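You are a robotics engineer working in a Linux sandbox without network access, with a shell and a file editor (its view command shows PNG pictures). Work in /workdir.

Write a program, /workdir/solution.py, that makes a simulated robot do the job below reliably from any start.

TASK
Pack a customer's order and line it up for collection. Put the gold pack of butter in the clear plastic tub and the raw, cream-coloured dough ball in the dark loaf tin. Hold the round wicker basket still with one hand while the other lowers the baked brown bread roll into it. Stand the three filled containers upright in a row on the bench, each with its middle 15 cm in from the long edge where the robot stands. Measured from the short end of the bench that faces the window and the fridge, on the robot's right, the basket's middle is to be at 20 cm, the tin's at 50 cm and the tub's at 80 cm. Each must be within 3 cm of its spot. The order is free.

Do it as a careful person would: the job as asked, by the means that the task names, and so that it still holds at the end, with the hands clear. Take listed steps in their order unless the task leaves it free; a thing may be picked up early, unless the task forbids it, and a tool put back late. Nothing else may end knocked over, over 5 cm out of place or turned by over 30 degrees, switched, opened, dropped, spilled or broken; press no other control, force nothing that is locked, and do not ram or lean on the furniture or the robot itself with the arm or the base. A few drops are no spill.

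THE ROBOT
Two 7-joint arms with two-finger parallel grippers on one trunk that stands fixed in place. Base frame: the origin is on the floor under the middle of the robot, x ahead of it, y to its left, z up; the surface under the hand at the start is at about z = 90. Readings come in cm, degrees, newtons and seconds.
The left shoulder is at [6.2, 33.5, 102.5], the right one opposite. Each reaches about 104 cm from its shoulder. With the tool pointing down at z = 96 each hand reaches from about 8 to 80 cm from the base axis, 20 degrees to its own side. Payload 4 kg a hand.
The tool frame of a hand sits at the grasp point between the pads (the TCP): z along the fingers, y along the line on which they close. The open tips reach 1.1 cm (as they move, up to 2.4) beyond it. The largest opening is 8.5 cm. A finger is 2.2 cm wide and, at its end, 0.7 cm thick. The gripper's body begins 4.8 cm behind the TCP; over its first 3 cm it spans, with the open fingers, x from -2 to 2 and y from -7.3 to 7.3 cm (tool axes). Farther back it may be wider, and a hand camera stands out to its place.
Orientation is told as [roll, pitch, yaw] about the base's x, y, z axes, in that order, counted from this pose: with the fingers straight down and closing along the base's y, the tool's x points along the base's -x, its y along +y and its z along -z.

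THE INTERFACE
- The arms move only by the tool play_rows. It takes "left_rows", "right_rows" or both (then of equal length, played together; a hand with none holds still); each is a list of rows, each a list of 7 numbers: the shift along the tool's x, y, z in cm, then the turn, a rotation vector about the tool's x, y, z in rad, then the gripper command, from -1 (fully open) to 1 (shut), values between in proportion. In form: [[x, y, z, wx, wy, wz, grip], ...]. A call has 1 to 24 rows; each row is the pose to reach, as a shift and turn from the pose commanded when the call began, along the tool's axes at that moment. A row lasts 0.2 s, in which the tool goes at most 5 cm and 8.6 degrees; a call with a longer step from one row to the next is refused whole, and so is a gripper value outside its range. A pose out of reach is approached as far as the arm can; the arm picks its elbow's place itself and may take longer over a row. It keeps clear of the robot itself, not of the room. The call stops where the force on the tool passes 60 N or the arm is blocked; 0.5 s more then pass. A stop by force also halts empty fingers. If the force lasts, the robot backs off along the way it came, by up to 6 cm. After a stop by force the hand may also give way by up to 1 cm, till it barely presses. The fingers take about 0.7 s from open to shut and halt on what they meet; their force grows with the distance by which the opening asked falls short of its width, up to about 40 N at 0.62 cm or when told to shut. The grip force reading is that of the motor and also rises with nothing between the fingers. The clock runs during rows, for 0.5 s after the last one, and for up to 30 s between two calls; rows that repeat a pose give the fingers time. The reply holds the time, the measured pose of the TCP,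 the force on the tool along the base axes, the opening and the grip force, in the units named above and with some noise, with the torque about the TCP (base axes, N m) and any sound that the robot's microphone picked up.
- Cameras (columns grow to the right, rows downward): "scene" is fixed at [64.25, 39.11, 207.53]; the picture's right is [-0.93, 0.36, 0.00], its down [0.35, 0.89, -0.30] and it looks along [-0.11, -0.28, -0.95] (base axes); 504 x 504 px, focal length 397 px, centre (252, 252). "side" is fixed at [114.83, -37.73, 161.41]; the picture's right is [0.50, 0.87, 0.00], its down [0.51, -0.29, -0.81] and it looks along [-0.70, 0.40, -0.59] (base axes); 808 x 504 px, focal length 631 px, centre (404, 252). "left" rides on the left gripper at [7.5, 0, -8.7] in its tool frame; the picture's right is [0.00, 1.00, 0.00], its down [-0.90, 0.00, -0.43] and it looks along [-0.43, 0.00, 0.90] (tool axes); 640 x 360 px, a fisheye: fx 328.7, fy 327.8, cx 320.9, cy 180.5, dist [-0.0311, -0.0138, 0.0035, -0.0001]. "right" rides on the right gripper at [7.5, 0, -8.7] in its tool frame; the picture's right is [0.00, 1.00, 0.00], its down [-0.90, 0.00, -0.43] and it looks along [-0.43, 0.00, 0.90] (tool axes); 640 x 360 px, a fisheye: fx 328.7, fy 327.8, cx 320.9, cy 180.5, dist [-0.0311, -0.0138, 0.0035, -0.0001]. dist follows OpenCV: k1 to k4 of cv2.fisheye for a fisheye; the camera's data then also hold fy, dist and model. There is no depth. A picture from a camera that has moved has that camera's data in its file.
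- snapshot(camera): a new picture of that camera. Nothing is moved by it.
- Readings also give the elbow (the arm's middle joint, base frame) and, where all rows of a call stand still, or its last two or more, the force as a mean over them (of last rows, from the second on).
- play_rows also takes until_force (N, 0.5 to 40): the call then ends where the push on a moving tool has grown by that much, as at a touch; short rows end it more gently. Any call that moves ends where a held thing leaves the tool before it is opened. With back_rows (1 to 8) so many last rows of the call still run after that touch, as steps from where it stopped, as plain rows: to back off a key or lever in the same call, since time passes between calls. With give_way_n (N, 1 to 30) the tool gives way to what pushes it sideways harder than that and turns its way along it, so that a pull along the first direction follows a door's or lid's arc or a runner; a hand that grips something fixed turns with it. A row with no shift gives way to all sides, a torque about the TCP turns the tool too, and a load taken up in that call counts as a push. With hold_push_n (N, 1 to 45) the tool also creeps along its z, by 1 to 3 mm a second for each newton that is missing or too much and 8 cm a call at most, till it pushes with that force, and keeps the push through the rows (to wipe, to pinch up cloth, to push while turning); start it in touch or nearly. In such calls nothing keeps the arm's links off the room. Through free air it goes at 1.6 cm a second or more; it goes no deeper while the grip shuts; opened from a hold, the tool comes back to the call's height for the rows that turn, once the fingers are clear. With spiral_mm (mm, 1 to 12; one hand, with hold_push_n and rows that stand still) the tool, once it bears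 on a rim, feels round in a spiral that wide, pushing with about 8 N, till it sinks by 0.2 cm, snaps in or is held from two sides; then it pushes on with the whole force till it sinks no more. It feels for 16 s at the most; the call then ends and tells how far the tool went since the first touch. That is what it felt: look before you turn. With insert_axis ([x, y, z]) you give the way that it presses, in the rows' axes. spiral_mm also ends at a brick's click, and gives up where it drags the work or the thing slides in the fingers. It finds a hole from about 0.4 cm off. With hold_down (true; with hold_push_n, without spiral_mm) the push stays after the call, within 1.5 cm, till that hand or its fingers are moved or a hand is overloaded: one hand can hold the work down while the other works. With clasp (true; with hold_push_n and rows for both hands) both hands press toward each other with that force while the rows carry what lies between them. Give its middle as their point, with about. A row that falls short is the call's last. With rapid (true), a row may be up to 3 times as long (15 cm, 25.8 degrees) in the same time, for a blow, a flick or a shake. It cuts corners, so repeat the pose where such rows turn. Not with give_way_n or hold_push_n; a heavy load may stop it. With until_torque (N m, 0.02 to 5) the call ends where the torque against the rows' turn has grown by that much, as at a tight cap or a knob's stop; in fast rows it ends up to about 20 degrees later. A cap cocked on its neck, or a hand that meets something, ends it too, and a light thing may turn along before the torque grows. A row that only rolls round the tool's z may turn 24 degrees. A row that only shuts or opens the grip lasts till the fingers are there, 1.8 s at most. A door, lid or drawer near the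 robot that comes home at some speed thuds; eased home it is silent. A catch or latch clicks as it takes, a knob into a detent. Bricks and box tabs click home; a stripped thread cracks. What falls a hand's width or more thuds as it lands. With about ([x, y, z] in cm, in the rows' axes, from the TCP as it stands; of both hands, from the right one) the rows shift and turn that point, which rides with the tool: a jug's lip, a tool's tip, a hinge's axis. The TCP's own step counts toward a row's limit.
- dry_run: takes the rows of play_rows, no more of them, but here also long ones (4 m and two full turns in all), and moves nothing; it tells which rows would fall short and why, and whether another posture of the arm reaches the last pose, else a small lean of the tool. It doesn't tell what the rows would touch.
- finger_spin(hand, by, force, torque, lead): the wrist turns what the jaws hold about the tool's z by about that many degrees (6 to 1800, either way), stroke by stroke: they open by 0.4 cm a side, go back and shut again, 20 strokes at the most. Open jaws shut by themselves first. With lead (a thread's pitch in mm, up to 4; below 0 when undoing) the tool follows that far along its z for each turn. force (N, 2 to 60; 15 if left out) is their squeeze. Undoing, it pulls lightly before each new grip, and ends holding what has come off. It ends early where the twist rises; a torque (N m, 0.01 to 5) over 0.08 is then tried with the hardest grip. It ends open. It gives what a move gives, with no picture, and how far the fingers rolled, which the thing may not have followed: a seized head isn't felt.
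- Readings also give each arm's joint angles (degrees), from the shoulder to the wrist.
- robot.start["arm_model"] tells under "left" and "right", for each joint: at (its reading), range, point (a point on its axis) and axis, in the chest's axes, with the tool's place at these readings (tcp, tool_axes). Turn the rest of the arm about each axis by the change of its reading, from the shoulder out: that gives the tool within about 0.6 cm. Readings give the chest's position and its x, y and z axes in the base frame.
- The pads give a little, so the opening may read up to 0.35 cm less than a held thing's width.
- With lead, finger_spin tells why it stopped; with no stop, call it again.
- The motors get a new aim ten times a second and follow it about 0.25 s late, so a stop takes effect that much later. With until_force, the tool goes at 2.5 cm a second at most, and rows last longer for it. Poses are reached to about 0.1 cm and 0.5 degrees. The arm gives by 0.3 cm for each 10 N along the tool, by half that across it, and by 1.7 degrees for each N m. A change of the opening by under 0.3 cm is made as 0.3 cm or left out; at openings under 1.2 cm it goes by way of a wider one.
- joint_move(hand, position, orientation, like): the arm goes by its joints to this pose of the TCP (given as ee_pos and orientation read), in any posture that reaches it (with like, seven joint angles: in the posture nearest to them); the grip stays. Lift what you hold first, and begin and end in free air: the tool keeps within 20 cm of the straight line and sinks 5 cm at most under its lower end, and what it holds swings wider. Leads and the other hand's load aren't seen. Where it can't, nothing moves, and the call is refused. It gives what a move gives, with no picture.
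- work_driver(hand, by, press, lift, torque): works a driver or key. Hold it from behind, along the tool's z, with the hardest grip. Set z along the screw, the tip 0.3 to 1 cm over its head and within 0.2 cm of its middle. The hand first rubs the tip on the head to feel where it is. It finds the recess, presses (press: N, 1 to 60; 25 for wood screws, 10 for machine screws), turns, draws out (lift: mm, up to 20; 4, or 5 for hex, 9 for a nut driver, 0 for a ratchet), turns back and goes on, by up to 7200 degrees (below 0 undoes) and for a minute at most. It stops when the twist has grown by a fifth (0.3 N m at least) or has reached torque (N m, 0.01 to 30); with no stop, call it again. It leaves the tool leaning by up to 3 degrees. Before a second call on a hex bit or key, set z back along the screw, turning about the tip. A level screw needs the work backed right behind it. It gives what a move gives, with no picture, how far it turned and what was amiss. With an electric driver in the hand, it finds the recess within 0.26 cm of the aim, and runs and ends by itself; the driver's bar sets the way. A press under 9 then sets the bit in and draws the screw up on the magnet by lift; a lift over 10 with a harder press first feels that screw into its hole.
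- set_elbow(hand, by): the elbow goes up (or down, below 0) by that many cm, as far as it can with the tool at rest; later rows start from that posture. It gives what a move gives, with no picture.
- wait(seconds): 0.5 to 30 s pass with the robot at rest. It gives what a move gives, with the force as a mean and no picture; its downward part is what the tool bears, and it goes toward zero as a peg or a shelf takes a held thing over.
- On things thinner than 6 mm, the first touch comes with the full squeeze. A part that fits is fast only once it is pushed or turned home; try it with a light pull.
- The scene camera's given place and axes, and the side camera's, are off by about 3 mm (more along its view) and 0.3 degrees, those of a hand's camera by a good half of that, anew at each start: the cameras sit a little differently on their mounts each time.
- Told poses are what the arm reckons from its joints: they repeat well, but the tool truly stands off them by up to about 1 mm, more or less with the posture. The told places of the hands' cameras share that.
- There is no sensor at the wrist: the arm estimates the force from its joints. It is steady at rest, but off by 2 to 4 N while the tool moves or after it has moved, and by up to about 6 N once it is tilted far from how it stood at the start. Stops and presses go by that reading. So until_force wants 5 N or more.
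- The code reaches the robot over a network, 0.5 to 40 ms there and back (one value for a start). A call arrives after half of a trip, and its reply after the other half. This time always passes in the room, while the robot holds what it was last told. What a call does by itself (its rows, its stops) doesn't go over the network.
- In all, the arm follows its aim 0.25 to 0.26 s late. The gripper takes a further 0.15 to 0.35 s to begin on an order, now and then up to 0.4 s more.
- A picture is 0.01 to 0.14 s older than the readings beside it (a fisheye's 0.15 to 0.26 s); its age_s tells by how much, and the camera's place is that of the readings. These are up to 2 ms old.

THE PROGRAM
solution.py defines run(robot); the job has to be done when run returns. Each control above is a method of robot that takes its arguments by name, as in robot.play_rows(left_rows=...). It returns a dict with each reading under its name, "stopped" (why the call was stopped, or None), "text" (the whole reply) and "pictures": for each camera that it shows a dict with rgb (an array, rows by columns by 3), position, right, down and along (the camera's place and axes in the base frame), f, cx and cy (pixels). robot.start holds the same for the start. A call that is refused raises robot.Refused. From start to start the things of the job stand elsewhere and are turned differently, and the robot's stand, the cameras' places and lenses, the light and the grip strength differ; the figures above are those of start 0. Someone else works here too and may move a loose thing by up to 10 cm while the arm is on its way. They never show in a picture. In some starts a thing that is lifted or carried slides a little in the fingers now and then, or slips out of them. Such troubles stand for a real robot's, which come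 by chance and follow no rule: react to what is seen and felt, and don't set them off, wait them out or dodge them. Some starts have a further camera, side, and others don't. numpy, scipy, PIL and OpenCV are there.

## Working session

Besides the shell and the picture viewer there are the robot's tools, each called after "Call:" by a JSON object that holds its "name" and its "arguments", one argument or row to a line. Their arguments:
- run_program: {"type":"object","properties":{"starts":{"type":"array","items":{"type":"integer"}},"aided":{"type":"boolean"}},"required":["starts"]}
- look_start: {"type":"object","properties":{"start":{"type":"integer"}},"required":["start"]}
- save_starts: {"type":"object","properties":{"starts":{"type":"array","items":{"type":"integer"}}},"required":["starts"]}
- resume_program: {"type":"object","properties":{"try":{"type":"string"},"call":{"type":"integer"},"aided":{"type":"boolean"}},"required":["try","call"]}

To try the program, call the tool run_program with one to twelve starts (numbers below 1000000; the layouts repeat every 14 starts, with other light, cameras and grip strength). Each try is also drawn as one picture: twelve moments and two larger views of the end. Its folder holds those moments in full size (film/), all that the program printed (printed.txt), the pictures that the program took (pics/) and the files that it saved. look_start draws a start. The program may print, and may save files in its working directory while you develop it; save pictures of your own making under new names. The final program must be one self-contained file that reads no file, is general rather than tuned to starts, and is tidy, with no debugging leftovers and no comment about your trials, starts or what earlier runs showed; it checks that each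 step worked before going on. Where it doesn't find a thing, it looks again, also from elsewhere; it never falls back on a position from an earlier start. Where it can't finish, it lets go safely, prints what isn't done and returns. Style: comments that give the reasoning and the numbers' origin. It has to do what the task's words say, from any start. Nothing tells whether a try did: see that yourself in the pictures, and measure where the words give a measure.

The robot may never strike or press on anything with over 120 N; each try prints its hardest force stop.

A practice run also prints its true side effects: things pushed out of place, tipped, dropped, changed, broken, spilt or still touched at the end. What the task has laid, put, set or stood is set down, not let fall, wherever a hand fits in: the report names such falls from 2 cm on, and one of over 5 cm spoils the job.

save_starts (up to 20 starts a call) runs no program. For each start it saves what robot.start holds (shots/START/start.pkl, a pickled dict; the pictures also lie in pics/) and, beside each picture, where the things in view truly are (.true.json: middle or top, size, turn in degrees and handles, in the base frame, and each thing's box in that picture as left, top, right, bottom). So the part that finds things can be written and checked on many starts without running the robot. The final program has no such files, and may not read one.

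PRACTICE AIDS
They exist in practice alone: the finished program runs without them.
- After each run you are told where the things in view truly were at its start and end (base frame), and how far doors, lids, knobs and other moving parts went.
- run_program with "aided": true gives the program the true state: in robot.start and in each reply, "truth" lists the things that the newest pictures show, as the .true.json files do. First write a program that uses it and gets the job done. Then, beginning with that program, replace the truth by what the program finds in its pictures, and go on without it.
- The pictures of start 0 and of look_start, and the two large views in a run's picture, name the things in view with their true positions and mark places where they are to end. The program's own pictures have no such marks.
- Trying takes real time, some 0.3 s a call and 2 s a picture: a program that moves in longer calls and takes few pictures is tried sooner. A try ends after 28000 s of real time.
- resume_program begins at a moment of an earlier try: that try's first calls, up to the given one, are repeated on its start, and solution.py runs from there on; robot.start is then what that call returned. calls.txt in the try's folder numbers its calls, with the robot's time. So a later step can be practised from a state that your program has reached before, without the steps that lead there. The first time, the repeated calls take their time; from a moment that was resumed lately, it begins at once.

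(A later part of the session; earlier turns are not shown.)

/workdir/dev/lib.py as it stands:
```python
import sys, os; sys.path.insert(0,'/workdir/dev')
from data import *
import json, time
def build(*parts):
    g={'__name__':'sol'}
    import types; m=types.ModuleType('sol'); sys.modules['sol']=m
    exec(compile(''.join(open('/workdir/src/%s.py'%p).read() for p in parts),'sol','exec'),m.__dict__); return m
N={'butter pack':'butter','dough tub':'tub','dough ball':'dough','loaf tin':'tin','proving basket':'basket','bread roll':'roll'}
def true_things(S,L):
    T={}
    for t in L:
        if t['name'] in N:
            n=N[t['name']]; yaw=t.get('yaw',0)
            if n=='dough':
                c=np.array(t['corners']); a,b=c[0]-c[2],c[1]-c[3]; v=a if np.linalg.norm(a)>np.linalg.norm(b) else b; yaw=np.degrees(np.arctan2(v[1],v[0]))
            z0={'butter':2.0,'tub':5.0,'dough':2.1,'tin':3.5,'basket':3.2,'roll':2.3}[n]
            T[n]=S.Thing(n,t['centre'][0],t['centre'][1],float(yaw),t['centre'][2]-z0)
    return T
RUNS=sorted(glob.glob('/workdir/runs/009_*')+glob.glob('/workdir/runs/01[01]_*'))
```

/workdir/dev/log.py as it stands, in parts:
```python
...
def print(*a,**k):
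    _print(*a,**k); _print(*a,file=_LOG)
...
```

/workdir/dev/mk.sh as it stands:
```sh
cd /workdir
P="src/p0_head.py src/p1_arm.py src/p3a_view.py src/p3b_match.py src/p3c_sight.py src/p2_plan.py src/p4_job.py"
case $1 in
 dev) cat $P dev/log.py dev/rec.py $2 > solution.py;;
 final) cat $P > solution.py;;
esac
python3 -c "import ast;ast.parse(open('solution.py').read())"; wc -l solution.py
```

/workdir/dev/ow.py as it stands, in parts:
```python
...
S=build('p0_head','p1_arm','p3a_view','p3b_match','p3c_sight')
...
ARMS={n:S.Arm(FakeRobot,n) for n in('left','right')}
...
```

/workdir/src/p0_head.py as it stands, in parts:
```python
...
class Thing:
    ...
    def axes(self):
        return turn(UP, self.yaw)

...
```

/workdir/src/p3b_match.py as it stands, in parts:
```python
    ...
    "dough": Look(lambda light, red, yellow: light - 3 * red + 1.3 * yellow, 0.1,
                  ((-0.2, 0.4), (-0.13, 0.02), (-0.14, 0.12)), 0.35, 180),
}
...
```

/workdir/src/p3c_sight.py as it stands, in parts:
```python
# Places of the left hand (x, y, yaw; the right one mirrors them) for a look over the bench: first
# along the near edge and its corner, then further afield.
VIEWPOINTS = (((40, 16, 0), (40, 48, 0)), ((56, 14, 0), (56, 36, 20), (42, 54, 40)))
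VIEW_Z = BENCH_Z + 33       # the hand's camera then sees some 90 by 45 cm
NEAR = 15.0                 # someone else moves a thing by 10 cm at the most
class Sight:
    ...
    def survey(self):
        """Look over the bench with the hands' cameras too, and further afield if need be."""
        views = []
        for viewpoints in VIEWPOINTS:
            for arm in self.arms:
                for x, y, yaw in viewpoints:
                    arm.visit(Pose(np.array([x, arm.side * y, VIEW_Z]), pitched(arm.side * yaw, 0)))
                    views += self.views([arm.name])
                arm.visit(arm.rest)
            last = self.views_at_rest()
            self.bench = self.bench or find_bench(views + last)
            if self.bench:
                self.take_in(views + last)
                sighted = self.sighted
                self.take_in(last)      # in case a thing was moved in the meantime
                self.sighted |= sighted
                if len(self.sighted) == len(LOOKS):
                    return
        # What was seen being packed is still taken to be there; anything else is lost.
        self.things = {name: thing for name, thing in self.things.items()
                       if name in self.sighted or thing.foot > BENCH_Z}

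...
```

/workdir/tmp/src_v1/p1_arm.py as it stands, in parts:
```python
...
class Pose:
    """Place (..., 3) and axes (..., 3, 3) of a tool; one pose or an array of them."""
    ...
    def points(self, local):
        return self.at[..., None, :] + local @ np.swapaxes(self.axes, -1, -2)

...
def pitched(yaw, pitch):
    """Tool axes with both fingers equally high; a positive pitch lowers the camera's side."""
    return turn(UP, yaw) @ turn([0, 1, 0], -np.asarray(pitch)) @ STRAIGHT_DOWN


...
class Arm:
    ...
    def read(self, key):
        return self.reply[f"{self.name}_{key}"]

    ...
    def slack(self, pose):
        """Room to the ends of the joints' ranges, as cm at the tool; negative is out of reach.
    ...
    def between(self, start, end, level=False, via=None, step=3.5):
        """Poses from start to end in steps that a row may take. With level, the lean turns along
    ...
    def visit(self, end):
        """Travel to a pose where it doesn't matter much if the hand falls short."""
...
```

```bash
cd /workdir && python3 - <<'EOF'
exec(open('dev/sub.py').read()) if False else None
open('dev/sub.py','w').write('''def sub(p,*pairs):
    p='/workdir/'+p; s=open(p).read()
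    for a,b in pairs:
        assert s.count(a)==1,(p,a,s.count(a)); s=s.replace(a,b)
    open(p,'w').write(s)
''')
exec(open('dev/sub.py').read())
sub('src/p3b_match.py',("(-0.13, 0.02), (-0.14, 0.12)","(-0.13, 0.02), (-0.18, 0.12)"))
sub('src/p3c_sight.py',('''# Places of the left hand (x, y, yaw; the right one mirrors them) for a look over the bench: first
# along the near edge and its corner, then further afield.
VIEWPOINTS = (((40, 16, 0), (40, 48, 0)), ((56, 14, 0), (56, 36, 20), (42, 54, 40)))
''','''# Poses of the left hand (x, y, yaw, pitch; the right one mirrors them) for a look over the bench:
# first over its two edges, then further afield, with the camera turned to look straight down.
VIEWPOINTS = (((40, 16, 0, 0), (40, 48, 0, 0)), ((58, 12, 180, -30), (56, 48, 180, -30)))
'''),('''                for x, y, yaw in viewpoints:
                    arm.visit(Pose(np.array([x, arm.side * y, VIEW_Z]), pitched(arm.side * yaw, 0)))
''','''                for x, y, yaw, pitch in viewpoints:
                    arm.visit(Pose(np.array([x, arm.side * y, VIEW_Z]), pitched(yaw, pitch)))
'''))
EOF
cd dev; python3 - <<'EOF'
from ow import *
for a in ARMS.values():
    for V in S.VIEWPOINTS:
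        for x,y,w,p in V:
            P=S.Pose(np.array([x,a.side*y,S.VIEW_Z]),S.pitched(w,p)); path=a.between(a.rest,P)
            print(a.name,x,y,a.slack(P).round(1),'path',len(path),a.slack(path).min().round(1),'cam',P.points(np.array([[7.5,0,-8.7]])),P.axes@[-.43,0,.9])
EOF
time python3 off.py
```

```text
left 40 16 1.1 path 7 1.1 cam [[ 32.5  16.  131.7]] [ 0.43  0.   -0.9 ]
left 40 48 1.0 path 47 1.0 cam [[ 32.5  48.  131.7]] [ 0.43  0.   -0.9 ]
left 58 12 8.7 path 26 2.6 cam [[ 60.15  12.   134.28]] [ 0.08 -0.   -0.99]
left 56 48 11.6 path 26 2.6 cam [[ 58.15  48.   134.28]] [ 0.08 -0.   -0.99]
right 40 16 1.1 path 7 1.1 cam [[ 32.5 -16.  131.7]] [ 0.43  0.   -0.9 ]
right 40 48 1.0 path 47 1.0 cam [[ 32.5 -48.  131.7]] [ 0.43  0.   -0.9 ]
right 58 12 8.7 path 26 2.6 cam [[ 60.15 -12.   134.28]] [ 0.08 -0.   -0.99]
right 56 48 11.6 path 26 2.6 cam [[ 58.15 -48.   134.28]] [ 0.08 -0.   -0.99]
009_start1 8s tin 0.7/0 bas 0.4/0 tub 0.4/0 but 0.2/1 rol 0.5/0 dou 0.6/-0
    r roll>basket, r basket, r tin, l tub, r dough>tin, l butter>tub, [] 1s
010_start12 8s tin 0.2/0 bas 0.0/-0 tub 0.1/-0 but 0.2/1 rol 0.1/0 dou 0.4/-0
    l roll>basket, r basket, l tin, l dough>tin, l butter>tub, l tub, [] 1s
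010_start13 7s tin 0.2/0 bas 0.2/-0 tub 0.1/1 but 0.3/0 rol 0.3/0 dou 0.5/-0
    l roll>basket, r basket, r tin, r dough>tin, l butter>tub, l tub, [] 1s
010_start2 7s tin 0.1/0 bas 1.0/-0 tub 0.2/-1 but 0.3/-3 rol 0.5/0 dou 0.9/-0
    r roll>basket, r basket, r tin, r dough>tin, l butter>tub, l tub, [] 1s
010_start7 7s tin 0.2/0 bas 0.5/-0 tub 0.3/0 but 0.1/0 rol 0.2/0 dou 0.7/-0
    r basket, r roll>basket, r tin, r dough>tin, l butter, l tub, l butter>tub, [] 3s
010_start8 7s tin 0.0/0 bas 0.2/-0 tub 0.1/-2 but 0.4/0 rol 0.0/0 dou 0.3/-0
    r roll>basket, r basket, l tin, l tub, r dough>tin, l butter>tub, [] 1s
010_start9 7s tin 0.2/0 bas 0.1/-0 tub 1.1/4 but 0.4/1 rol 0.0/0 dou 0.5/-0
    r roll>basket, r basket, r tin, l tub, r dough>tin, l butter>tub, [] 1s
011_start10 11s tin 0.1/0 bas 0.5/0 tub 0.3/1 but 0.2/1 rol 0.3/0 dou 0.4/-0
    r roll>basket, r basket, r tin, r dough>tin, l butter>tub, l tub, [] 1s
011_start11 11s tin 0.1/0 bas 0.2/0 tub 0.1/-0 but 0.1/-1 rol 0.1/0 dou 0.5/-0
    r roll>basket, r basket, r tin, r dough>tin, l butter>tub, l tub, [] 1s
011_start14 10s tin 0.1/0 bas 0.3/0 tub 0.4/-1 but 0.4/2 rol 0.3/0 dou 0.6/0
    r roll>basket, r basket, l tin, l tub, l dough>tin, l butter>tub, [] 1s
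011_start22 14s tin 0.3/0 bas 0.2/-0 tub 0.4/0 but 0.5/-1 rol 0.2/0 dou 0.4/-0
    r roll>basket, r basket, l tin, l tub, r dough>tin, l butter>tub, [] 1s
011_start23 11s tin 0.1/0 bas 0.2/-0 tub 0.3/-1 but 0.4/1 rol 0.2/0 dou 0.9/-0
    r roll>basket, r basket, r tin, l tub, r dough>tin, l butter>tub, [] 1s
011_start3 11s tin 0.2/0 bas 0.3/0 tub 0.1/-0 but 0.3/2 rol 0.4/0 dou 0.3/-0
    r roll>basket, r basket, l tin, r dough>tin, l butter>tub, l tub, [] 1s
011_start35 10s tin 0.1/0 bas 0.1/-0 tub 0.1/0 but 0.2/-1 rol 0.2/0 dou 0.2/-0
    r basket, l roll>basket, r tin, r dough>tin, l butter, l tub, l butter>tub, [] 3s
011_start4 10s tin 0.2/0 bas 0.3/0 tub 0.3/-0 but 0.1/-1 rol 0.4/0 dou 0.4/-0
    r roll>basket, r basket, l tin, r dough>tin, l butter>tub, l tub, [] 1s
011_start47 10s tin 0.2/0 bas 0.1/-0 tub 0.2/-1 but 0.3/1 rol 0.1/0 dou 0.4/-0
    r roll>basket, r basket, r tin, l tub, r dough>tin, l butter>tub, [] 1s
011_start5 11s tin 0.2/0 bas 0.1/-0 tub 0.4/0 but 0.3/0 rol 0.2/0 dou 0.2/-0
    r roll>basket, r basket, r tin, l tub, r dough>tin, l butter>tub, [] 1s
011_start59 11s tin 0.2/0 bas 0.4/0 tub 0.3/-2 but 0.2/2 rol 0.2/0 dou 0.4/0
    r roll>basket, r basket, l tin, r dough>tin, l butter>tub, l tub, [] 1s
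011_start6 10s tin 0.2/0 bas 0.3/-0 tub 0.4/-0 but 0.1/-1 rol 0.2/0 dou 0.4/-0
    r roll>basket, r basket, r tin, l dough>tin, l butter>tub, l tub, [] 1s
real	1m52.660s
user	3m22.319s
sys	0m1.572s
```

```bash
cd /workdir && python3 - <<'EOF'
exec(open('dev/sub.py').read())
sub('src/p3c_sight.py',("(40, 48, 0, 0))","(39, 50, 50, 0))"),("""                    arm.visit(Pose(np.array([x, arm.side * y, VIEW_Z]), pitched(yaw, pitch)))
""","""                    place = np.array([x, arm.side * y, VIEW_Z])
                    arm.visit(Pose(place, pitched(arm.side * yaw, pitch)))
"""))
EOF
cd dev; python3 - <<'EOF'
from ow import *
for a in ARMS.values():
    last=a.rest
    for V in S.VIEWPOINTS:
        for x,y,w,p in V:
            P=S.Pose(np.array([x,a.side*y,S.VIEW_Z]),S.pitched(a.side*w,p)); path=a.between(last,P); last=P
            print(a.name,x,y,a.slack(P).round(1),'path',len(path),a.slack(path).min().round(1),'cam',P.points(np.array([[7.5,0,-8.7]])),P.axes@[-.43,0,.9])
EOF
cd ..; sh dev/mk.sh dev; cat > dev/rep.sh <<'EOF'
# short report of run folders: sh dev/rep.sh runs/015_*
for r in "$@"; do echo "== $r"; grep -h "STEP\|Trying\|Not done\|Nothing\|BENCH\|END\|MOVED\|NONE\|Traceback\|Error" $r/log.txt | cut -c1-150; done
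EOF
```

```text
left 40 16 1.1 path 7 1.1 cam [[ 32.5  16.  131.7]] [ 0.43  0.   -0.9 ]
left 39 50 0.7 path 10 0.7 cam [[ 34.18  44.25 131.7 ]] [ 0.28  0.33 -0.9 ]
left 58 12 8.7 path 23 1.6 cam [[ 60.15  12.   134.28]] [ 0.08 -0.   -0.99]
left 56 48 11.6 path 11 9.8 cam [[ 58.15  48.   134.28]] [ 0.08 -0.   -0.99]
right 40 16 1.1 path 7 1.1 cam [[ 32.5 -16.  131.7]] [ 0.43  0.   -0.9 ]
right 39 50 0.7 path 10 0.7 cam [[ 34.18 -44.25 131.7 ]] [ 0.28 -0.33 -0.9 ]
right 58 12 8.7 path 23 1.6 cam [[ 60.15 -12.   134.28]] [ 0.08  0.   -0.99]
right 56 48 11.6 path 11 9.8 cam [[ 58.15 -48.   134.28]] [ 0.08  0.   -0.99]
1472 solution.py
```

Call:
{"name": "run_program", "arguments": {
  "starts": [3,5,6,14,59,60],
  "aided": true
}}

```text
start 3: the program ran to its end; ended at 324 s after 221 calls; force stops 0; side effects: none; picture: runs/015_start3/film.png
truly, at the start (base frame, cm): butter pack middle [42.2, 19.0, 92.0], turned 111.0 degrees; dough tub middle [64.5, 31.5, 95.0], turned -92.0 degrees; dough ball middle [78.2, -12.9, 92.1]; loaf tin middle [52.0, -2.9, 93.5], turned 180.0 degrees; proving basket middle [61.0, -20.4, 93.2], turned -4.0 degrees; bread roll middle [37.7, -34.2, 92.3]
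truly, at the end (base frame, cm): butter pack middle [44.8, 24.2, 92.4], turned 179.0 degrees; dough tub middle [45.0, 24.3, 95.0], turned -90.0 degrees; bench top top [96.0, 48.0, 90.0], turned 180.0 degrees; dough ball middle [44.7, -5.7, 92.7]; loaf tin middle [45.1, -5.7, 93.5], turned 179.0 degrees; proving basket middle [44.8, -36.1, 93.2], turned -8.0 degrees; bread roll middle [45.1, -35.9, 92.9]; bowl scraper middle [50.0, 44.7, 90.2], turned 180.0 degrees

start 5: the program ran to its end; ended at 350 s after 243 calls; force stops 0; side effects: none; picture: runs/015_start5/film.png
truly, at the start (base frame, cm): butter pack middle [46.0, 49.4, 92.0], turned -6.0 degrees; dough tub middle [70.4, 24.5, 95.0], turned 67.0 degrees; dough ball middle [83.2, -17.9, 92.1]; loaf tin middle [53.7, -0.3, 93.5], turned 180.0 degrees; proving basket middle [62.3, -31.4, 93.2], turned -164.0 degrees; bread roll middle [40.0, -46.6, 92.3]
truly, at the end (base frame, cm): butter pack middle [50.1, 19.8, 92.4], turned 1.0 degrees; dough tub middle [50.0, 20.0, 95.0], turned 90.0 degrees; dough ball middle [50.1, -10.2, 92.9]; loaf tin middle [50.1, -10.4, 93.5], turned -180.0 degrees; proving basket middle [49.7, -40.3, 93.2], turned -166.0 degrees; bread roll middle [49.5, -40.9, 92.9]; bowl scraper middle [55.0, 39.7, 90.2], turned 180.0 degrees
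truly, parts that move: kitchen scale tare button slides from 0 (shut) to 2 (open) mm: -0 at the start, -0 to -0 on the way, -0 at the end
Trying anew: the dough stands otherwise than was planned for.

start 6: the program ran to its end; ended at 412 s after 289 calls; force stops 0; side effects: none; picture: runs/015_start6/film.png
truly, at the start (base frame, cm): butter pack middle [43.1, 29.0, 92.0], turned 138.0 degrees; dough tub middle [67.0, 22.0, 95.0], turned 180.0 degrees; bench top top [96.0, 48.0, 90.0], turned 180.0 degrees; dough ball middle [78.2, -12.9, 92.1]; loaf tin middle [56.0, -7.5, 93.5], turned 180.0 degrees; proving basket middle [64.6, -39.0, 93.2], turned 74.0 degrees; bread roll middle [37.1, -41.1, 92.3]
truly, at the end (base frame, cm): butter pack middle [45.0, 24.3, 92.4], turned 92.0 degrees; dough tub middle [44.9, 24.4, 95.0], turned 180.0 degrees; bench top top [96.0, 48.0, 90.0], turned 180.0 degrees; dough ball middle [44.8, -5.7, 92.9]; loaf tin middle [45.0, -5.9, 93.5], turned -180.0 degrees; proving basket middle [45.0, -35.6, 93.2], turned 79.0 degrees; bread roll middle [44.7, -35.9, 92.9]; bowl scraper middle [50.0, 44.7, 90.2], turned 180.0 degrees
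Trying anew: the basket stands otherwise than was planned for.
Trying anew: the dough stands otherwise than was planned for.

start 14: the program ran to its end; ended at 349 s after 246 calls; force stops 0; side effects: none; picture: runs/015_start14/film.png
truly, at the start (base frame, cm): butter pack middle [47.1, 59.6, 92.0], turned 167.0 degrees; dough tub middle [63.3, 31.8, 95.0], turned -91.0 degrees; bench top top [91.0, 53.0, 90.0], turned 180.0 degrees; dough ball middle [73.2, -7.9, 92.1]; loaf tin middle [52.5, -2.7, 93.5], turned 180.0 degrees; proving basket middle [57.0, -23.0, 93.2], turned 180.0 degrees; bread roll middle [39.7, -31.1, 92.3]
truly, at the end (base frame, cm): butter pack middle [39.9, 29.4, 92.4], turned -180.0 degrees; dough tub middle [39.8, 29.3, 95.0], turned -90.0 degrees; bench top top [91.0, 53.0, 90.0], turned 180.0 degrees; dough ball middle [39.8, -0.5, 92.7]; loaf tin middle [39.9, -0.5, 93.5], turned 180.0 degrees; proving basket middle [39.3, -30.1, 93.2], turned -179.0 degrees; bread roll middle [39.7, -29.9, 92.9]; bowl scraper middle [45.0, 49.7, 90.2], turned 180.0 degrees
truly, parts that move: kitchen scale tare button slides from 0 (shut) to 2 (open) mm: -0 at the start, -0 to -0 on the way, -0 at the end
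Trying anew: the hand met something on its way to the dough.

start 59: the program ran to its end; ended at 316 s after 221 calls; force stops 0; side effects: none; picture: runs/015_start59/film.png
truly, at the start (base frame, cm): butter pack middle [42.2, 19.0, 92.0], turned 111.0 degrees; dough tub middle [64.5, 31.5, 95.0], turned -92.0 degrees; dough ball middle [78.2, -12.9, 92.1]; loaf tin middle [52.0, -2.9, 93.5], turned -180.0 degrees; proving basket middle [61.0, -20.4, 93.2], turned -4.0 degrees; bread roll middle [37.7, -34.2, 92.3]
truly, at the end (base frame, cm): butter pack middle [45.3, 23.9, 92.4], turned 175.0 degrees; dough tub middle [45.3, 23.9, 95.0], turned -90.0 degrees; bench top top [96.0, 48.0, 90.0], turned -180.0 degrees; dough ball middle [45.4, -6.2, 92.7]; loaf tin middle [45.5, -6.1, 93.5], turned 180.0 degrees; proving basket middle [45.6, -36.2, 93.2], turned -11.0 degrees; bread roll middle [46.0, -35.8, 92.9]; bowl scraper middle [50.0, 44.7, 90.2], turned -180.0 degrees

start 60: the program ran to its end; ended at 325 s after 223 calls; force stops 0; side effects: none; picture: runs/015_start60/film.png
truly, at the start (base frame, cm): butter pack middle [45.4, 35.1, 92.0], turned 135.0 degrees; dough tub middle [66.2, 26.2, 95.0], turned -4.0 degrees; dough ball middle [78.2, -12.9, 92.1]; loaf tin middle [54.8, -1.1, 93.5], turned 180.0 degrees; proving basket middle [57.4, -25.2, 93.2], turned 166.0 degrees; bread roll middle [36.1, -39.9, 92.3]
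truly, at the end (base frame, cm): butter pack middle [45.0, 24.5, 92.4], turned 91.0 degrees; dough tub middle [45.1, 24.4, 95.0], turned 0.0 degrees; dough ball middle [45.3, -5.1, 92.8]; loaf tin middle [45.2, -5.3, 93.5], turned -180.0 degrees; proving basket middle [45.2, -35.4, 93.2], turned 168.0 degrees; bread roll middle [45.6, -35.7, 92.9]; bowl scraper middle [50.0, 44.7, 90.2], turned 180.0 degrees
```

```bash
cd /workdir; for s in 5 6 14; do echo "=== $s"; grep -n -B14 -A12 "Trying" runs/015_start$s/log.txt | grep -v "^[0-9]*-    \(tub\|butter\|roll\|tin\) ok" | cut -c1-190; done
```

```text
=== 5
167-  . 218.8 r 12 [49.94, -6.55, 106.0] F [0.6, -1.4, 1.1] o 8.49 0.0 J [30, 37, -19, 55, 23, 100, -134]   
168-  look ['053ri', '054sc']
170-  . 223.2 r 12 [76.21, -12.98, 106.06] F [-0.5, 1.8, 0.8] o 8.49 0.1 J [23, 52, -19, 32, 45, 84, -68]   
171-  look ['055ri', '056sc']
172-    dough ok 83.6 -18.0 y133 d0.3 sure 0.71 ['055ri', '003ri', '004ri', '049sc', '050si'] err 0.4 -0.1 z92.1 0.2s
173-  . 226.3 r 6 [80.93, -16.09, 97.07] F [-0.3, 2.1, -0.1] o 8.49 0.1 J [18, 59, -20, 34, 47, 76, -69]   
174-  look ['057ri', '058sc']
176-    basket ok 49.9 -40.2 y0 d0.0 sure 0.75 ['027ri', '032ri', '049sc', '050si'] err 0.2 0.1 z93.2 0.1s
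180-    dough ok 83.6 -18.0 y150 d0.0 sure 0.70 ['057ri', '055ri', '003ri', '004ri', '049sc'] err 0.4 -0.1 z92.1 0.2s
181:Trying anew: the dough stands otherwise than was planned for.
182-  . 230.4 r 6 [80.91, -16.07, 97.1] F [-0.2, 2.4, 0.1] o 8.49 0.0 J [18, 59, -20, 34, 47, 76, -69]   
183-  . 232.2 r 6 [76.5, -12.85, 105.98] F [0.7, 1.4, 1.1] o 8.49 0.2 J [23, 54, -20, 30, 45, 86, -67]   
184-  . 237.7 r 24 [40.53, -31.51, 118.03] F [-0.1, 0.4, 1.0] o 8.49 0.1 J [-50, 4, -60, 80, 9, 93, 95]   
185-  . 239.6 r 7 [29.98, -37.07, 121.54] F [0.2, 0.0, 1.9] o 8.49 0.0 J [-57, -10, -35, 82, -6, 106, 166]   
186-  look ['059sc', '060si', '061le', '062ri']
188-    basket ok 49.9 -40.2 y0 d0.0 sure 0.73 ['027ri', '032ri', '059sc', '060si'] err 0.2 0.1 z93.2 0.1s
192-    dough ok 83.1 -18.1 y131 d0.4 sure 0.72 ['059sc', '060si'] err -0.1 -0.2 z92.1 0.2s
193-STEP r dough>tin (83 -18 y-34 l32)>(50 -10 y-89 l16) m3.3
=== 6
23-    dough ok 78.0 -13.4 y155 d0.0 sure 0.69 ['003ri', '004ri', '005sc', '006si', '008ri'] err -0.2 -0.5 z92.1 0.2s
24-STEP r roll>basket (37 -41 y-315 l24)>(64 -39 y-280 l24) m8.1 hold(66 -31 y-5 l42)
25-  . 32.0 l 21 [57.83, -26.49, 106.12] F [0.7, -0.8, 1.2] o 3.15 0.0 J [53, 44, -7, 54, 33, 49, 113]   
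26-  look ['009le', '010sc']
27-    basket ok 64.4 -39.0 y0 d0.0 sure 0.65 ['004ri', '009le', '003ri', '005sc', '008ri'] err -0.2 -0.0 z93.2 0.1s
28-  . 34.4 l 4 [62.28, -28.89, 100.38] F [1.0, -1.1, 2.8] o 3.15 0.0 J [51, 53, -8, 45, 33, 47, 115]   
29-  look ['011le', '012sc']
31-    basket ok 61.5 -44.8 y0 d6.4 sure 0.71 ['012sc', '011le'] MOVED err -0.6 -0.6 z93.2 0.2s
35-    dough ok 78.2 -13.6 y170 d0.3 sure 0.68 ['011le', '003ri', '004ri', '012sc', '006si'] err 0.0 -0.7 z92.1 0.2s
36:Trying anew: the basket stands otherwise than was planned for.
37-  . 38.5 r 6 [29.97, -37.05, 121.49] F [0.9, 1.5, 0.4] o 8.5 0.1 J [37, -12, 34, 84, 7, 106, 143]   
38-  . 40.2 l 6 [62.26, -28.91, 100.25] F [1.1, -1.3, 2.2] o 3.15 0.2 J [51, 53, -8, 46, 33, 47, 115]   
39-  . 41.6 l 4 [57.57, -26.47, 105.92] F [1.2, -0.4, 0.4] o 3.15 0.1 J [53, 44, -7, 55, 34, 48, 112]   
40-  . 46.3 l 21 [30.1, 36.95, 121.57] F [-0.5, -0.1, 0.6] o 8.5 0.0 J [5, -9, 11, 83, 2, 105, 152]   
41-  look ['013sc', '014si', '015le', '016ri']
43-    basket ok 61.8 -44.4 y0 d0.5 sure 0.77 ['013sc', '016ri', '014si'] err -0.3 -0.2 z93.2 0.1s
47-    dough ok 78.1 -13.4 y185 d0.2 sure 0.70 ['011le', '003ri', '004ri', '013sc', '014si'] err -0.1 -0.5 z92.1 0.2s
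48-STEP r tin (56 -14 y-180 l22)>(45 -12 y-180 l22) m8.4
--
80-  . 96.2 r 12 [44.71, -1.92, 105.96] F [2.3, 2.5, -1.6] o 8.5 0.0 J [66, 39, 45, 58, -12, 100, -118]   
81-  look ['027ri', '028sc']
83-  . 100.8 r 12 [70.81, -8.47, 106.11] F [-0.6, 1.7, 2.1] o 8.5 0.0 J [46, 46, 35, 46, 2, 74, -58]   
84-  look ['029ri', '030sc']
85-    dough ok 78.4 -13.0 y173 d0.6 sure 0.71 ['029ri', '011le', '003ri', '004ri', '023sc'] err 0.2 -0.1 z92.1 0.2s
86-  . 103.9 r 6 [75.83, -11.17, 97.05] F [-0.6, 1.6, 1.0] o 8.5 0.0 J [40, 54, 33, 48, 0, 64, -57]   
87-  look ['031ri', '032sc']
88-    tin UNSEEN 44.9 -5.8 y0 d0.0 sure 0.00 ['027ri', '021ri', '023sc', '026ri', '024si'] err -0.1 0.2 z93.5 0.0s
89-    basket ok 61.8 -44.4 y0 d0.0 sure 0.81 ['032sc', '026ri', '024si'] err -0.3 -0.2 z93.2 0.1s
93-    dough ok 78.4 -13.0 y156 d0.0 sure 0.71 ['031ri', '029ri', '011le', '003ri', '004ri'] err 0.2 -0.1 z92.1 0.2s
94:Trying anew: the dough stands otherwise than was planned for.
95-  . 107.7 r 6 [75.84, -11.2, 97.08] F [-0.8, 1.9, 1.4] o 8.5 0.0 J [40, 54, 33, 48, 0, 64, -57]   
96-  . 109.4 r 6 [71.16, -8.11, 105.95] F [-1.1, 0.0, 0.2] o 8.5 0.2 J [45, 48, 34, 44, 2, 76, -58]   
97-  . 114.8 r 24 [39.23, -30.35, 118.05] F [1.2, 2.4, 1.3] o 8.5 0.1 J [25, -2, 16, 84, 5, 92, 96]   
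98-  . 116.7 r 7 [30.02, -37.0, 121.48] F [0.3, 1.1, -1.5] o 8.5 0.0 J [27, -10, 27, 84, 5, 106, 147]   
99-  look ['033sc', '034si', '035le', '036ri']
101-    basket ok 61.8 -44.4 y0 d0.0 sure 0.76 ['033sc', '026ri', '034si'] err -0.3 -0.2 z93.2 0.1s
105-    dough ok 78.1 -13.3 y149 d0.5 sure 0.67 ['033sc', '034si', '036ri', '035le'] err -0.1 -0.4 z92.1 0.3s
106-STEP r dough>tin (78 -13 y-31 l32)>(45 -6 y-89 l16) m4.2
=== 14
170-  look ['053ri', '054sc']
172-  . 220.0 r 10 [71.6, -12.12, 105.96] F [-0.4, 0.5, 0.8] o 8.53 0.1 J [12, 50, -3, 30, -10, 90, -133]   
173-  look ['055ri', '056sc']
174-    dough ok 73.5 -8.4 y18 d0.1 sure 0.56 ['055ri', '025ri', '003ri', '052ri', '004ri'] err 0.3 -0.5 z92.1 0.6s
175-  . 223.2 r 5 [72.63, -9.79, 97.74] F [-0.3, -1.1, 0.0] o 8.53 0.1 J [13, 52, -2, 40, -10, 77, -132]   
176-  look ['057ri', '058sc']
178-    basket UNSEEN 39.4 -30.2 y0 d0.0 sure 0.00 ['052ri', '027ri', '050si', '049sc', '035le'] err 0.1 -0.1 z93.2 0.0s
181-    roll UNSEEN 39.7 -29.9 y25 d0.0 sure 0.00 ['052ri', '050si', '049sc', '035le'] err 0.0 -0.0 z92.9 0.0s
182-    dough ok 73.5 -8.4 y18 d0.0 sure 0.43 ['057ri', '055ri', '025ri', '003ri', '052ri'] err 0.3 -0.5 z92.1 0.5s
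183-  . 228.2 r 7 [73.33, -8.65, 93.33] F [-1.9, -1.5, 3.2] o 8.53 0.9 J [14, 55, -2, 42, -10, 72, -131] {'until_force': 6.0} stopped in row 7 (right hand): the force on the tool changed by 
184:Trying anew: the hand met something on its way to the dough.
185-  . 229.9 r 6 [73.29, -8.76, 93.23] F [-1.9, 0.0, 3.0] o 8.53 0.6 J [14, 54, -2, 43, -10, 72, -131]   
186-  . 231.8 r 7 [71.55, -11.96, 105.87] F [1.4, -1.0, -0.9] o 8.53 0.0 J [12, 50, -1, 30, -11, 90, -132]   
187-  . 237.1 r 24 [46.61, -26.97, 115.38] F [0.5, -0.6, -0.4] o 8.53 0.0 J [-19, 13, -31, 74, 2, 90, 29]   
188-  . 240.8 r 16 [30.02, -36.92, 121.54] F [-0.4, -0.5, -0.4] o 8.53 0.1 J [-38, -8, -22, 82, -3, 105, 160]   
189-  look ['059sc', '060si', '061le', '062ri']
191-    basket ok 39.4 -30.2 y0 d0.0 sure 0.78 ['062ri', '027ri', '060si', '059sc', '035le'] err 0.1 -0.1 z93.2 0.1s
195-    dough ok 73.1 -8.1 y-1 d0.5 sure 0.62 ['062ri', '060si', '059sc', '061le'] err -0.1 -0.2 z92.1 0.2s
196-STEP l dough>tin (73 -8 y149 l24)>(40 -0 y90 l24) m4.8
```

```bash
cd /workdir/dev && python3 ow.py 015_start14 dough:55 dough:57 dough:25 dough:3 dough:65 dough:67; grep "dough ok" ../runs/015_start*/log.txt | awk '{print $1,$4,$5,$6,$10}' | sed 's/..\/runs\/015_start//; s/\/log.txt://' | tr '\n' ';' | cut -c1-5000
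```

```text
14 73.1 -8.4 y2 ['003ri',;14 73.1 -8.4 y2 ['003ri',;14 73.1 -8.4 y2 ['003ri',;14 73.1 -8.4 y2 ['003ri',;14 73.1 -8.4 y2 ['003ri',;14 73.4 -8.6 y15 ['025ri',;14 73.5 -8.5 y16 ['025ri',;14 73.5 -8.5 y16 ['025ri',;14 73.5 -8.5 y16 ['025ri',;14 73.5 -8.5 y16 ['025ri',;14 73.5 -8.5 y16 ['025ri',;14 73.5 -8.4 y18 ['055ri',;14 73.5 -8.4 y18 ['057ri',;14 73.1 -8.1 y-1 ['062ri',;14 73.1 -7.9 y-19 ['065le',;14 73.2 -7.9 y-27 ['065le',;14 40.3 -0.2 y-55 ['071le',;14 40.3 -0.3 y-55 ['071le',;14 40.3 -0.3 y-55 ['071le',;14 40.3 -0.3 y-57 ['071le',;14 40.4 -0.4 y-57 ['071le',;14 40.4 -0.4 y-57 ['071le',;3 78.3 -13.2 y-6 ['003ri',;3 78.3 -13.2 y-6 ['003ri',;3 78.2 -13.2 y-11 ['003ri',;3 78.2 -13.2 y-14 ['003ri',;3 78.2 -13.2 y-14 ['003ri',;3 78.2 -13.2 y-5 ['025ri',;3 78.3 -13.2 y4 ['003ri',;3 78.3 -13.2 y4 ['025ri',;3 78.3 -13.2 y4 ['025ri',;3 78.4 -13.0 y-15 ['045ri',;3 78.4 -13.0 y-27 ['045ri',;3 44.2 -5.1 y101 ['051ri',;3 45.0 -5.2 y85 ['051ri',;3 45.0 -5.2 y85 ['051ri',;3 45.0 -5.2 y85 ['051ri',;3 45.0 -5.2 y85 ['051ri',;3 45.0 -5.2 y85 ['051ri',;3 45.0 -5.3 y67 ['051ri',;3 45.0 -5.2 y73 ['051ri',;5 83.3 -18.1 y115 ['003ri',;5 83.3 -18.1 y115 ['003ri',;5 83.3 -18.1 y115 ['003ri',;5 83.3 -18.1 y115 ['003ri',;5 83.3 -18.1 y115 ['003ri',;5 83.2 -18.1 y114 ['003ri',;5 83.2 -18.1 y114 ['003ri',;5 83.2 -18.1 y114 ['003ri',;5 83.2 -18.1 y114 ['003ri',;5 83.2 -18.1 y114 ['003ri',;5 83.2 -18.1 y114 ['003ri',;5 83.6 -18.0 y133 ['055ri',;5 83.6 -18.0 y150 ['057ri',;5 83.1 -18.1 y131 ['059sc',;5 83.5 -17.9 y144 ['065ri',;5 83.6 -17.9 y145 ['065ri',;5 51.1 -10.3 y57 ['071ri'];5 49.7 -10.4 y76 ['071ri',;5 49.8 -10.3 y94 ['071ri',;5 49.8 -10.3 y113 ['071ri',;5 49.8 -10.4 y103 ['093ri',;5 49.8 -10.4 y103 ['093ri',;59 78.7 -13.0 y5 ['003ri',;59 78.7 -13.0 y5 ['003ri',;59 78.7 -13.0 y5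 ['003ri',;59 78.7 -13.0 y5 ['003ri',;59 78.7 -13.0 y5 ['003ri',;59 78.7 -13.0 y5 ['003ri',;59 78.7 -13.0 y5 ['003ri',;59 78.7 -13.0 y5 ['003ri',;59 78.7 -13.0 y5 ['003ri',;59 78.4 -13.0 y-12 ['045ri',;59 78.3 -13.0 y-22 ['045ri',;59 45.7 -5.8 y101 ['051ri',;59 45.7 -5.8 y89 ['051ri',;59 45.7 -5.8 y89 ['051ri',;59 45.7 -5.8 y89 ['051ri',;59 45.7 -5.8 y89 ['051ri',;59 45.7 -5.8 y89 ['051ri',;59 45.7 -5.8 y84 ['051ri',;59 45.7 -5.8 y88 ['051ri',;6 78.0 -13.4 y155 ['003ri',;6 78.0 -13.4 y155 ['003ri',;6 78.2 -13.6 y170 ['011le',;6 78.1 -13.4 y185 ['011le',;6 78.1 -13.4 y188 ['011le',;6 78.0 -13.4 y191 ['011le',;6 78.4 -13.0 y173 ['029ri',;6 78.4 -13.0 y156 ['031ri',;6 78.1 -13.3 y149 ['033sc',;6 78.3 -13.2 y153 ['039ri',;6 78.3 -13.2 y152 ['041ri',;6 44.0 -5.1 y108 ['045ri',;6 44.7 -5.9 y124 ['045ri',;6 44.7 -5.9 y124 ['045ri',;6 44.7 -5.9 y124 ['045ri',;6 44.7 -5.9 y124 ['045ri',;6 44.7 -5.9 y124 ['045ri',;6 44.7 -5.9 y124 ['045ri',;6 44.7 -6.0 y127 ['045ri',;6 44.7 -6.0 y126 ['045ri',;6 44.7 -6.0 y126 ['045ri',;6 44.7 -5.9 y131 ['045ri',;6 44.6 -6.0 y125 ['045ri',;6 44.7 -6.0 y125 ['045ri',;6 44.7 -5.8 y114 ['111ri',;6 44.6 -5.7 y109 ['111ri',;60 78.0 -13.6 y133 ['003ri',;60 78.1 -13.4 y144 ['003ri',;60 78.0 -13.5 y137 ['003ri',;60 78.0 -13.6 y131 ['003ri',;60 78.1 -13.4 y142 ['003ri',;60 78.1 -13.6 y137 ['003ri',;60 78.0 -13.6 y132 ['003ri',;60 78.1 -13.5 y143 ['003ri',;60 78.1 -13.6 y137 ['003ri',;60 78.5 -12.9 y149 ['045le',;60 78.5 -12.9 y149 ['047le',;60 46.0 -4.9 y85 ['051le',;60 46.0 -4.9 y81 ['051le',;60 46.0 -4.9 y81 ['051le',;60 46.0 -4.9 y81 ['051le',;60 46.0 -4.9 y81 ['051le',;60 46.0 -4.9 y81 ['051le',;60 45.9 -4.9 y77 ['051le',;60 45.9 -4.9 y77 ['051le',;Traceback (most recent call last):
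  File "/workdir/dev/ow.py", line 30, in <module>
    print(v.tag,name,'belief %.1f %.1f y%.0f fit %.1f %.1f y%.0f'%(t.x,t.y,t.yaw,m.x,m.y,m.yaw),'worth %.2f weight %.2f sure %.2f'%(S.worth(v,t),S.weight(v,t.base),S.sureness([v],m)),'eye',v.eye)
                                                                                                                                                 ^^^^^^^^
AttributeError: module 'sol' has no attribute 'weight'. Did you mean: 'Sight'?
```

View /workdir/tmp/a.png

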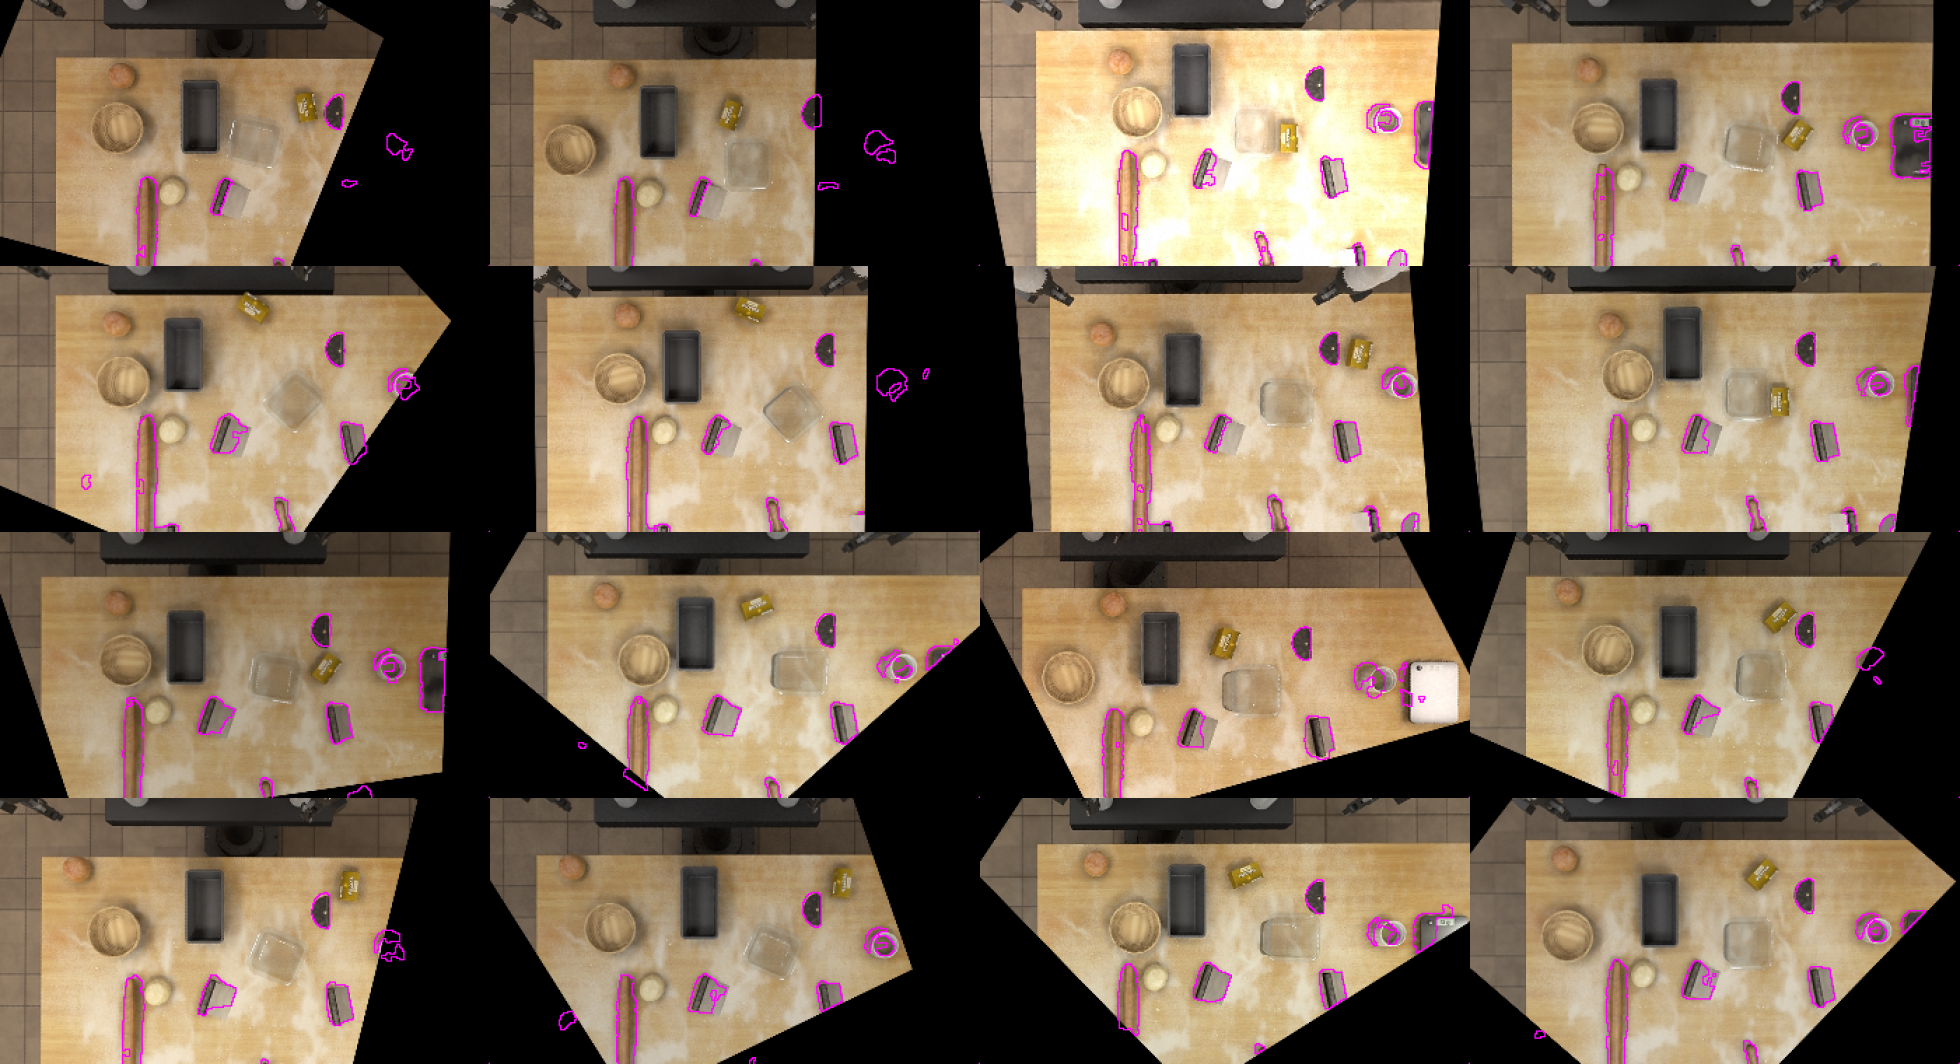

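```bash
cd /workdir/dev && sed -i 's/S.weight(/S.clarity(/' ow.py && python3 ow.py 015_start14 dough:55 dough:57 dough:25 dough:3 dough:65 dough:67
```

```text
055ri dough belief 73.5 -8.5 y16 fit 73.4 -8.4 y-2 worth 8.06 weight 2.20 sure 0.53 eye [ 66.97 -20.47 112.27]
057ri dough belief 73.5 -8.4 y18 fit 73.4 -8.4 y7 worth 8.21 weight 2.04 sure 0.42 eye [ 68.05 -18.21 104.02]
025ri dough belief 73.1 -8.4 y2 fit 73.5 -8.9 y12 worth 2.97 weight 0.35 sure 0.35 eye [ 52.35 -36.7  110.03]
065le dough belief 73.1 -8.1 y-1 fit 73.1 -7.9 y-19 worth 12.79 weight 3.40 sure 0.71 eye [ 70.62  -6.41 117.26]
067le dough belief 73.1 -7.9 y-19 fit 73.3 -7.9 y-27 worth 12.73 weight 4.19 sure 0.65 eye [ 73.85  -8.39 108.54]
```

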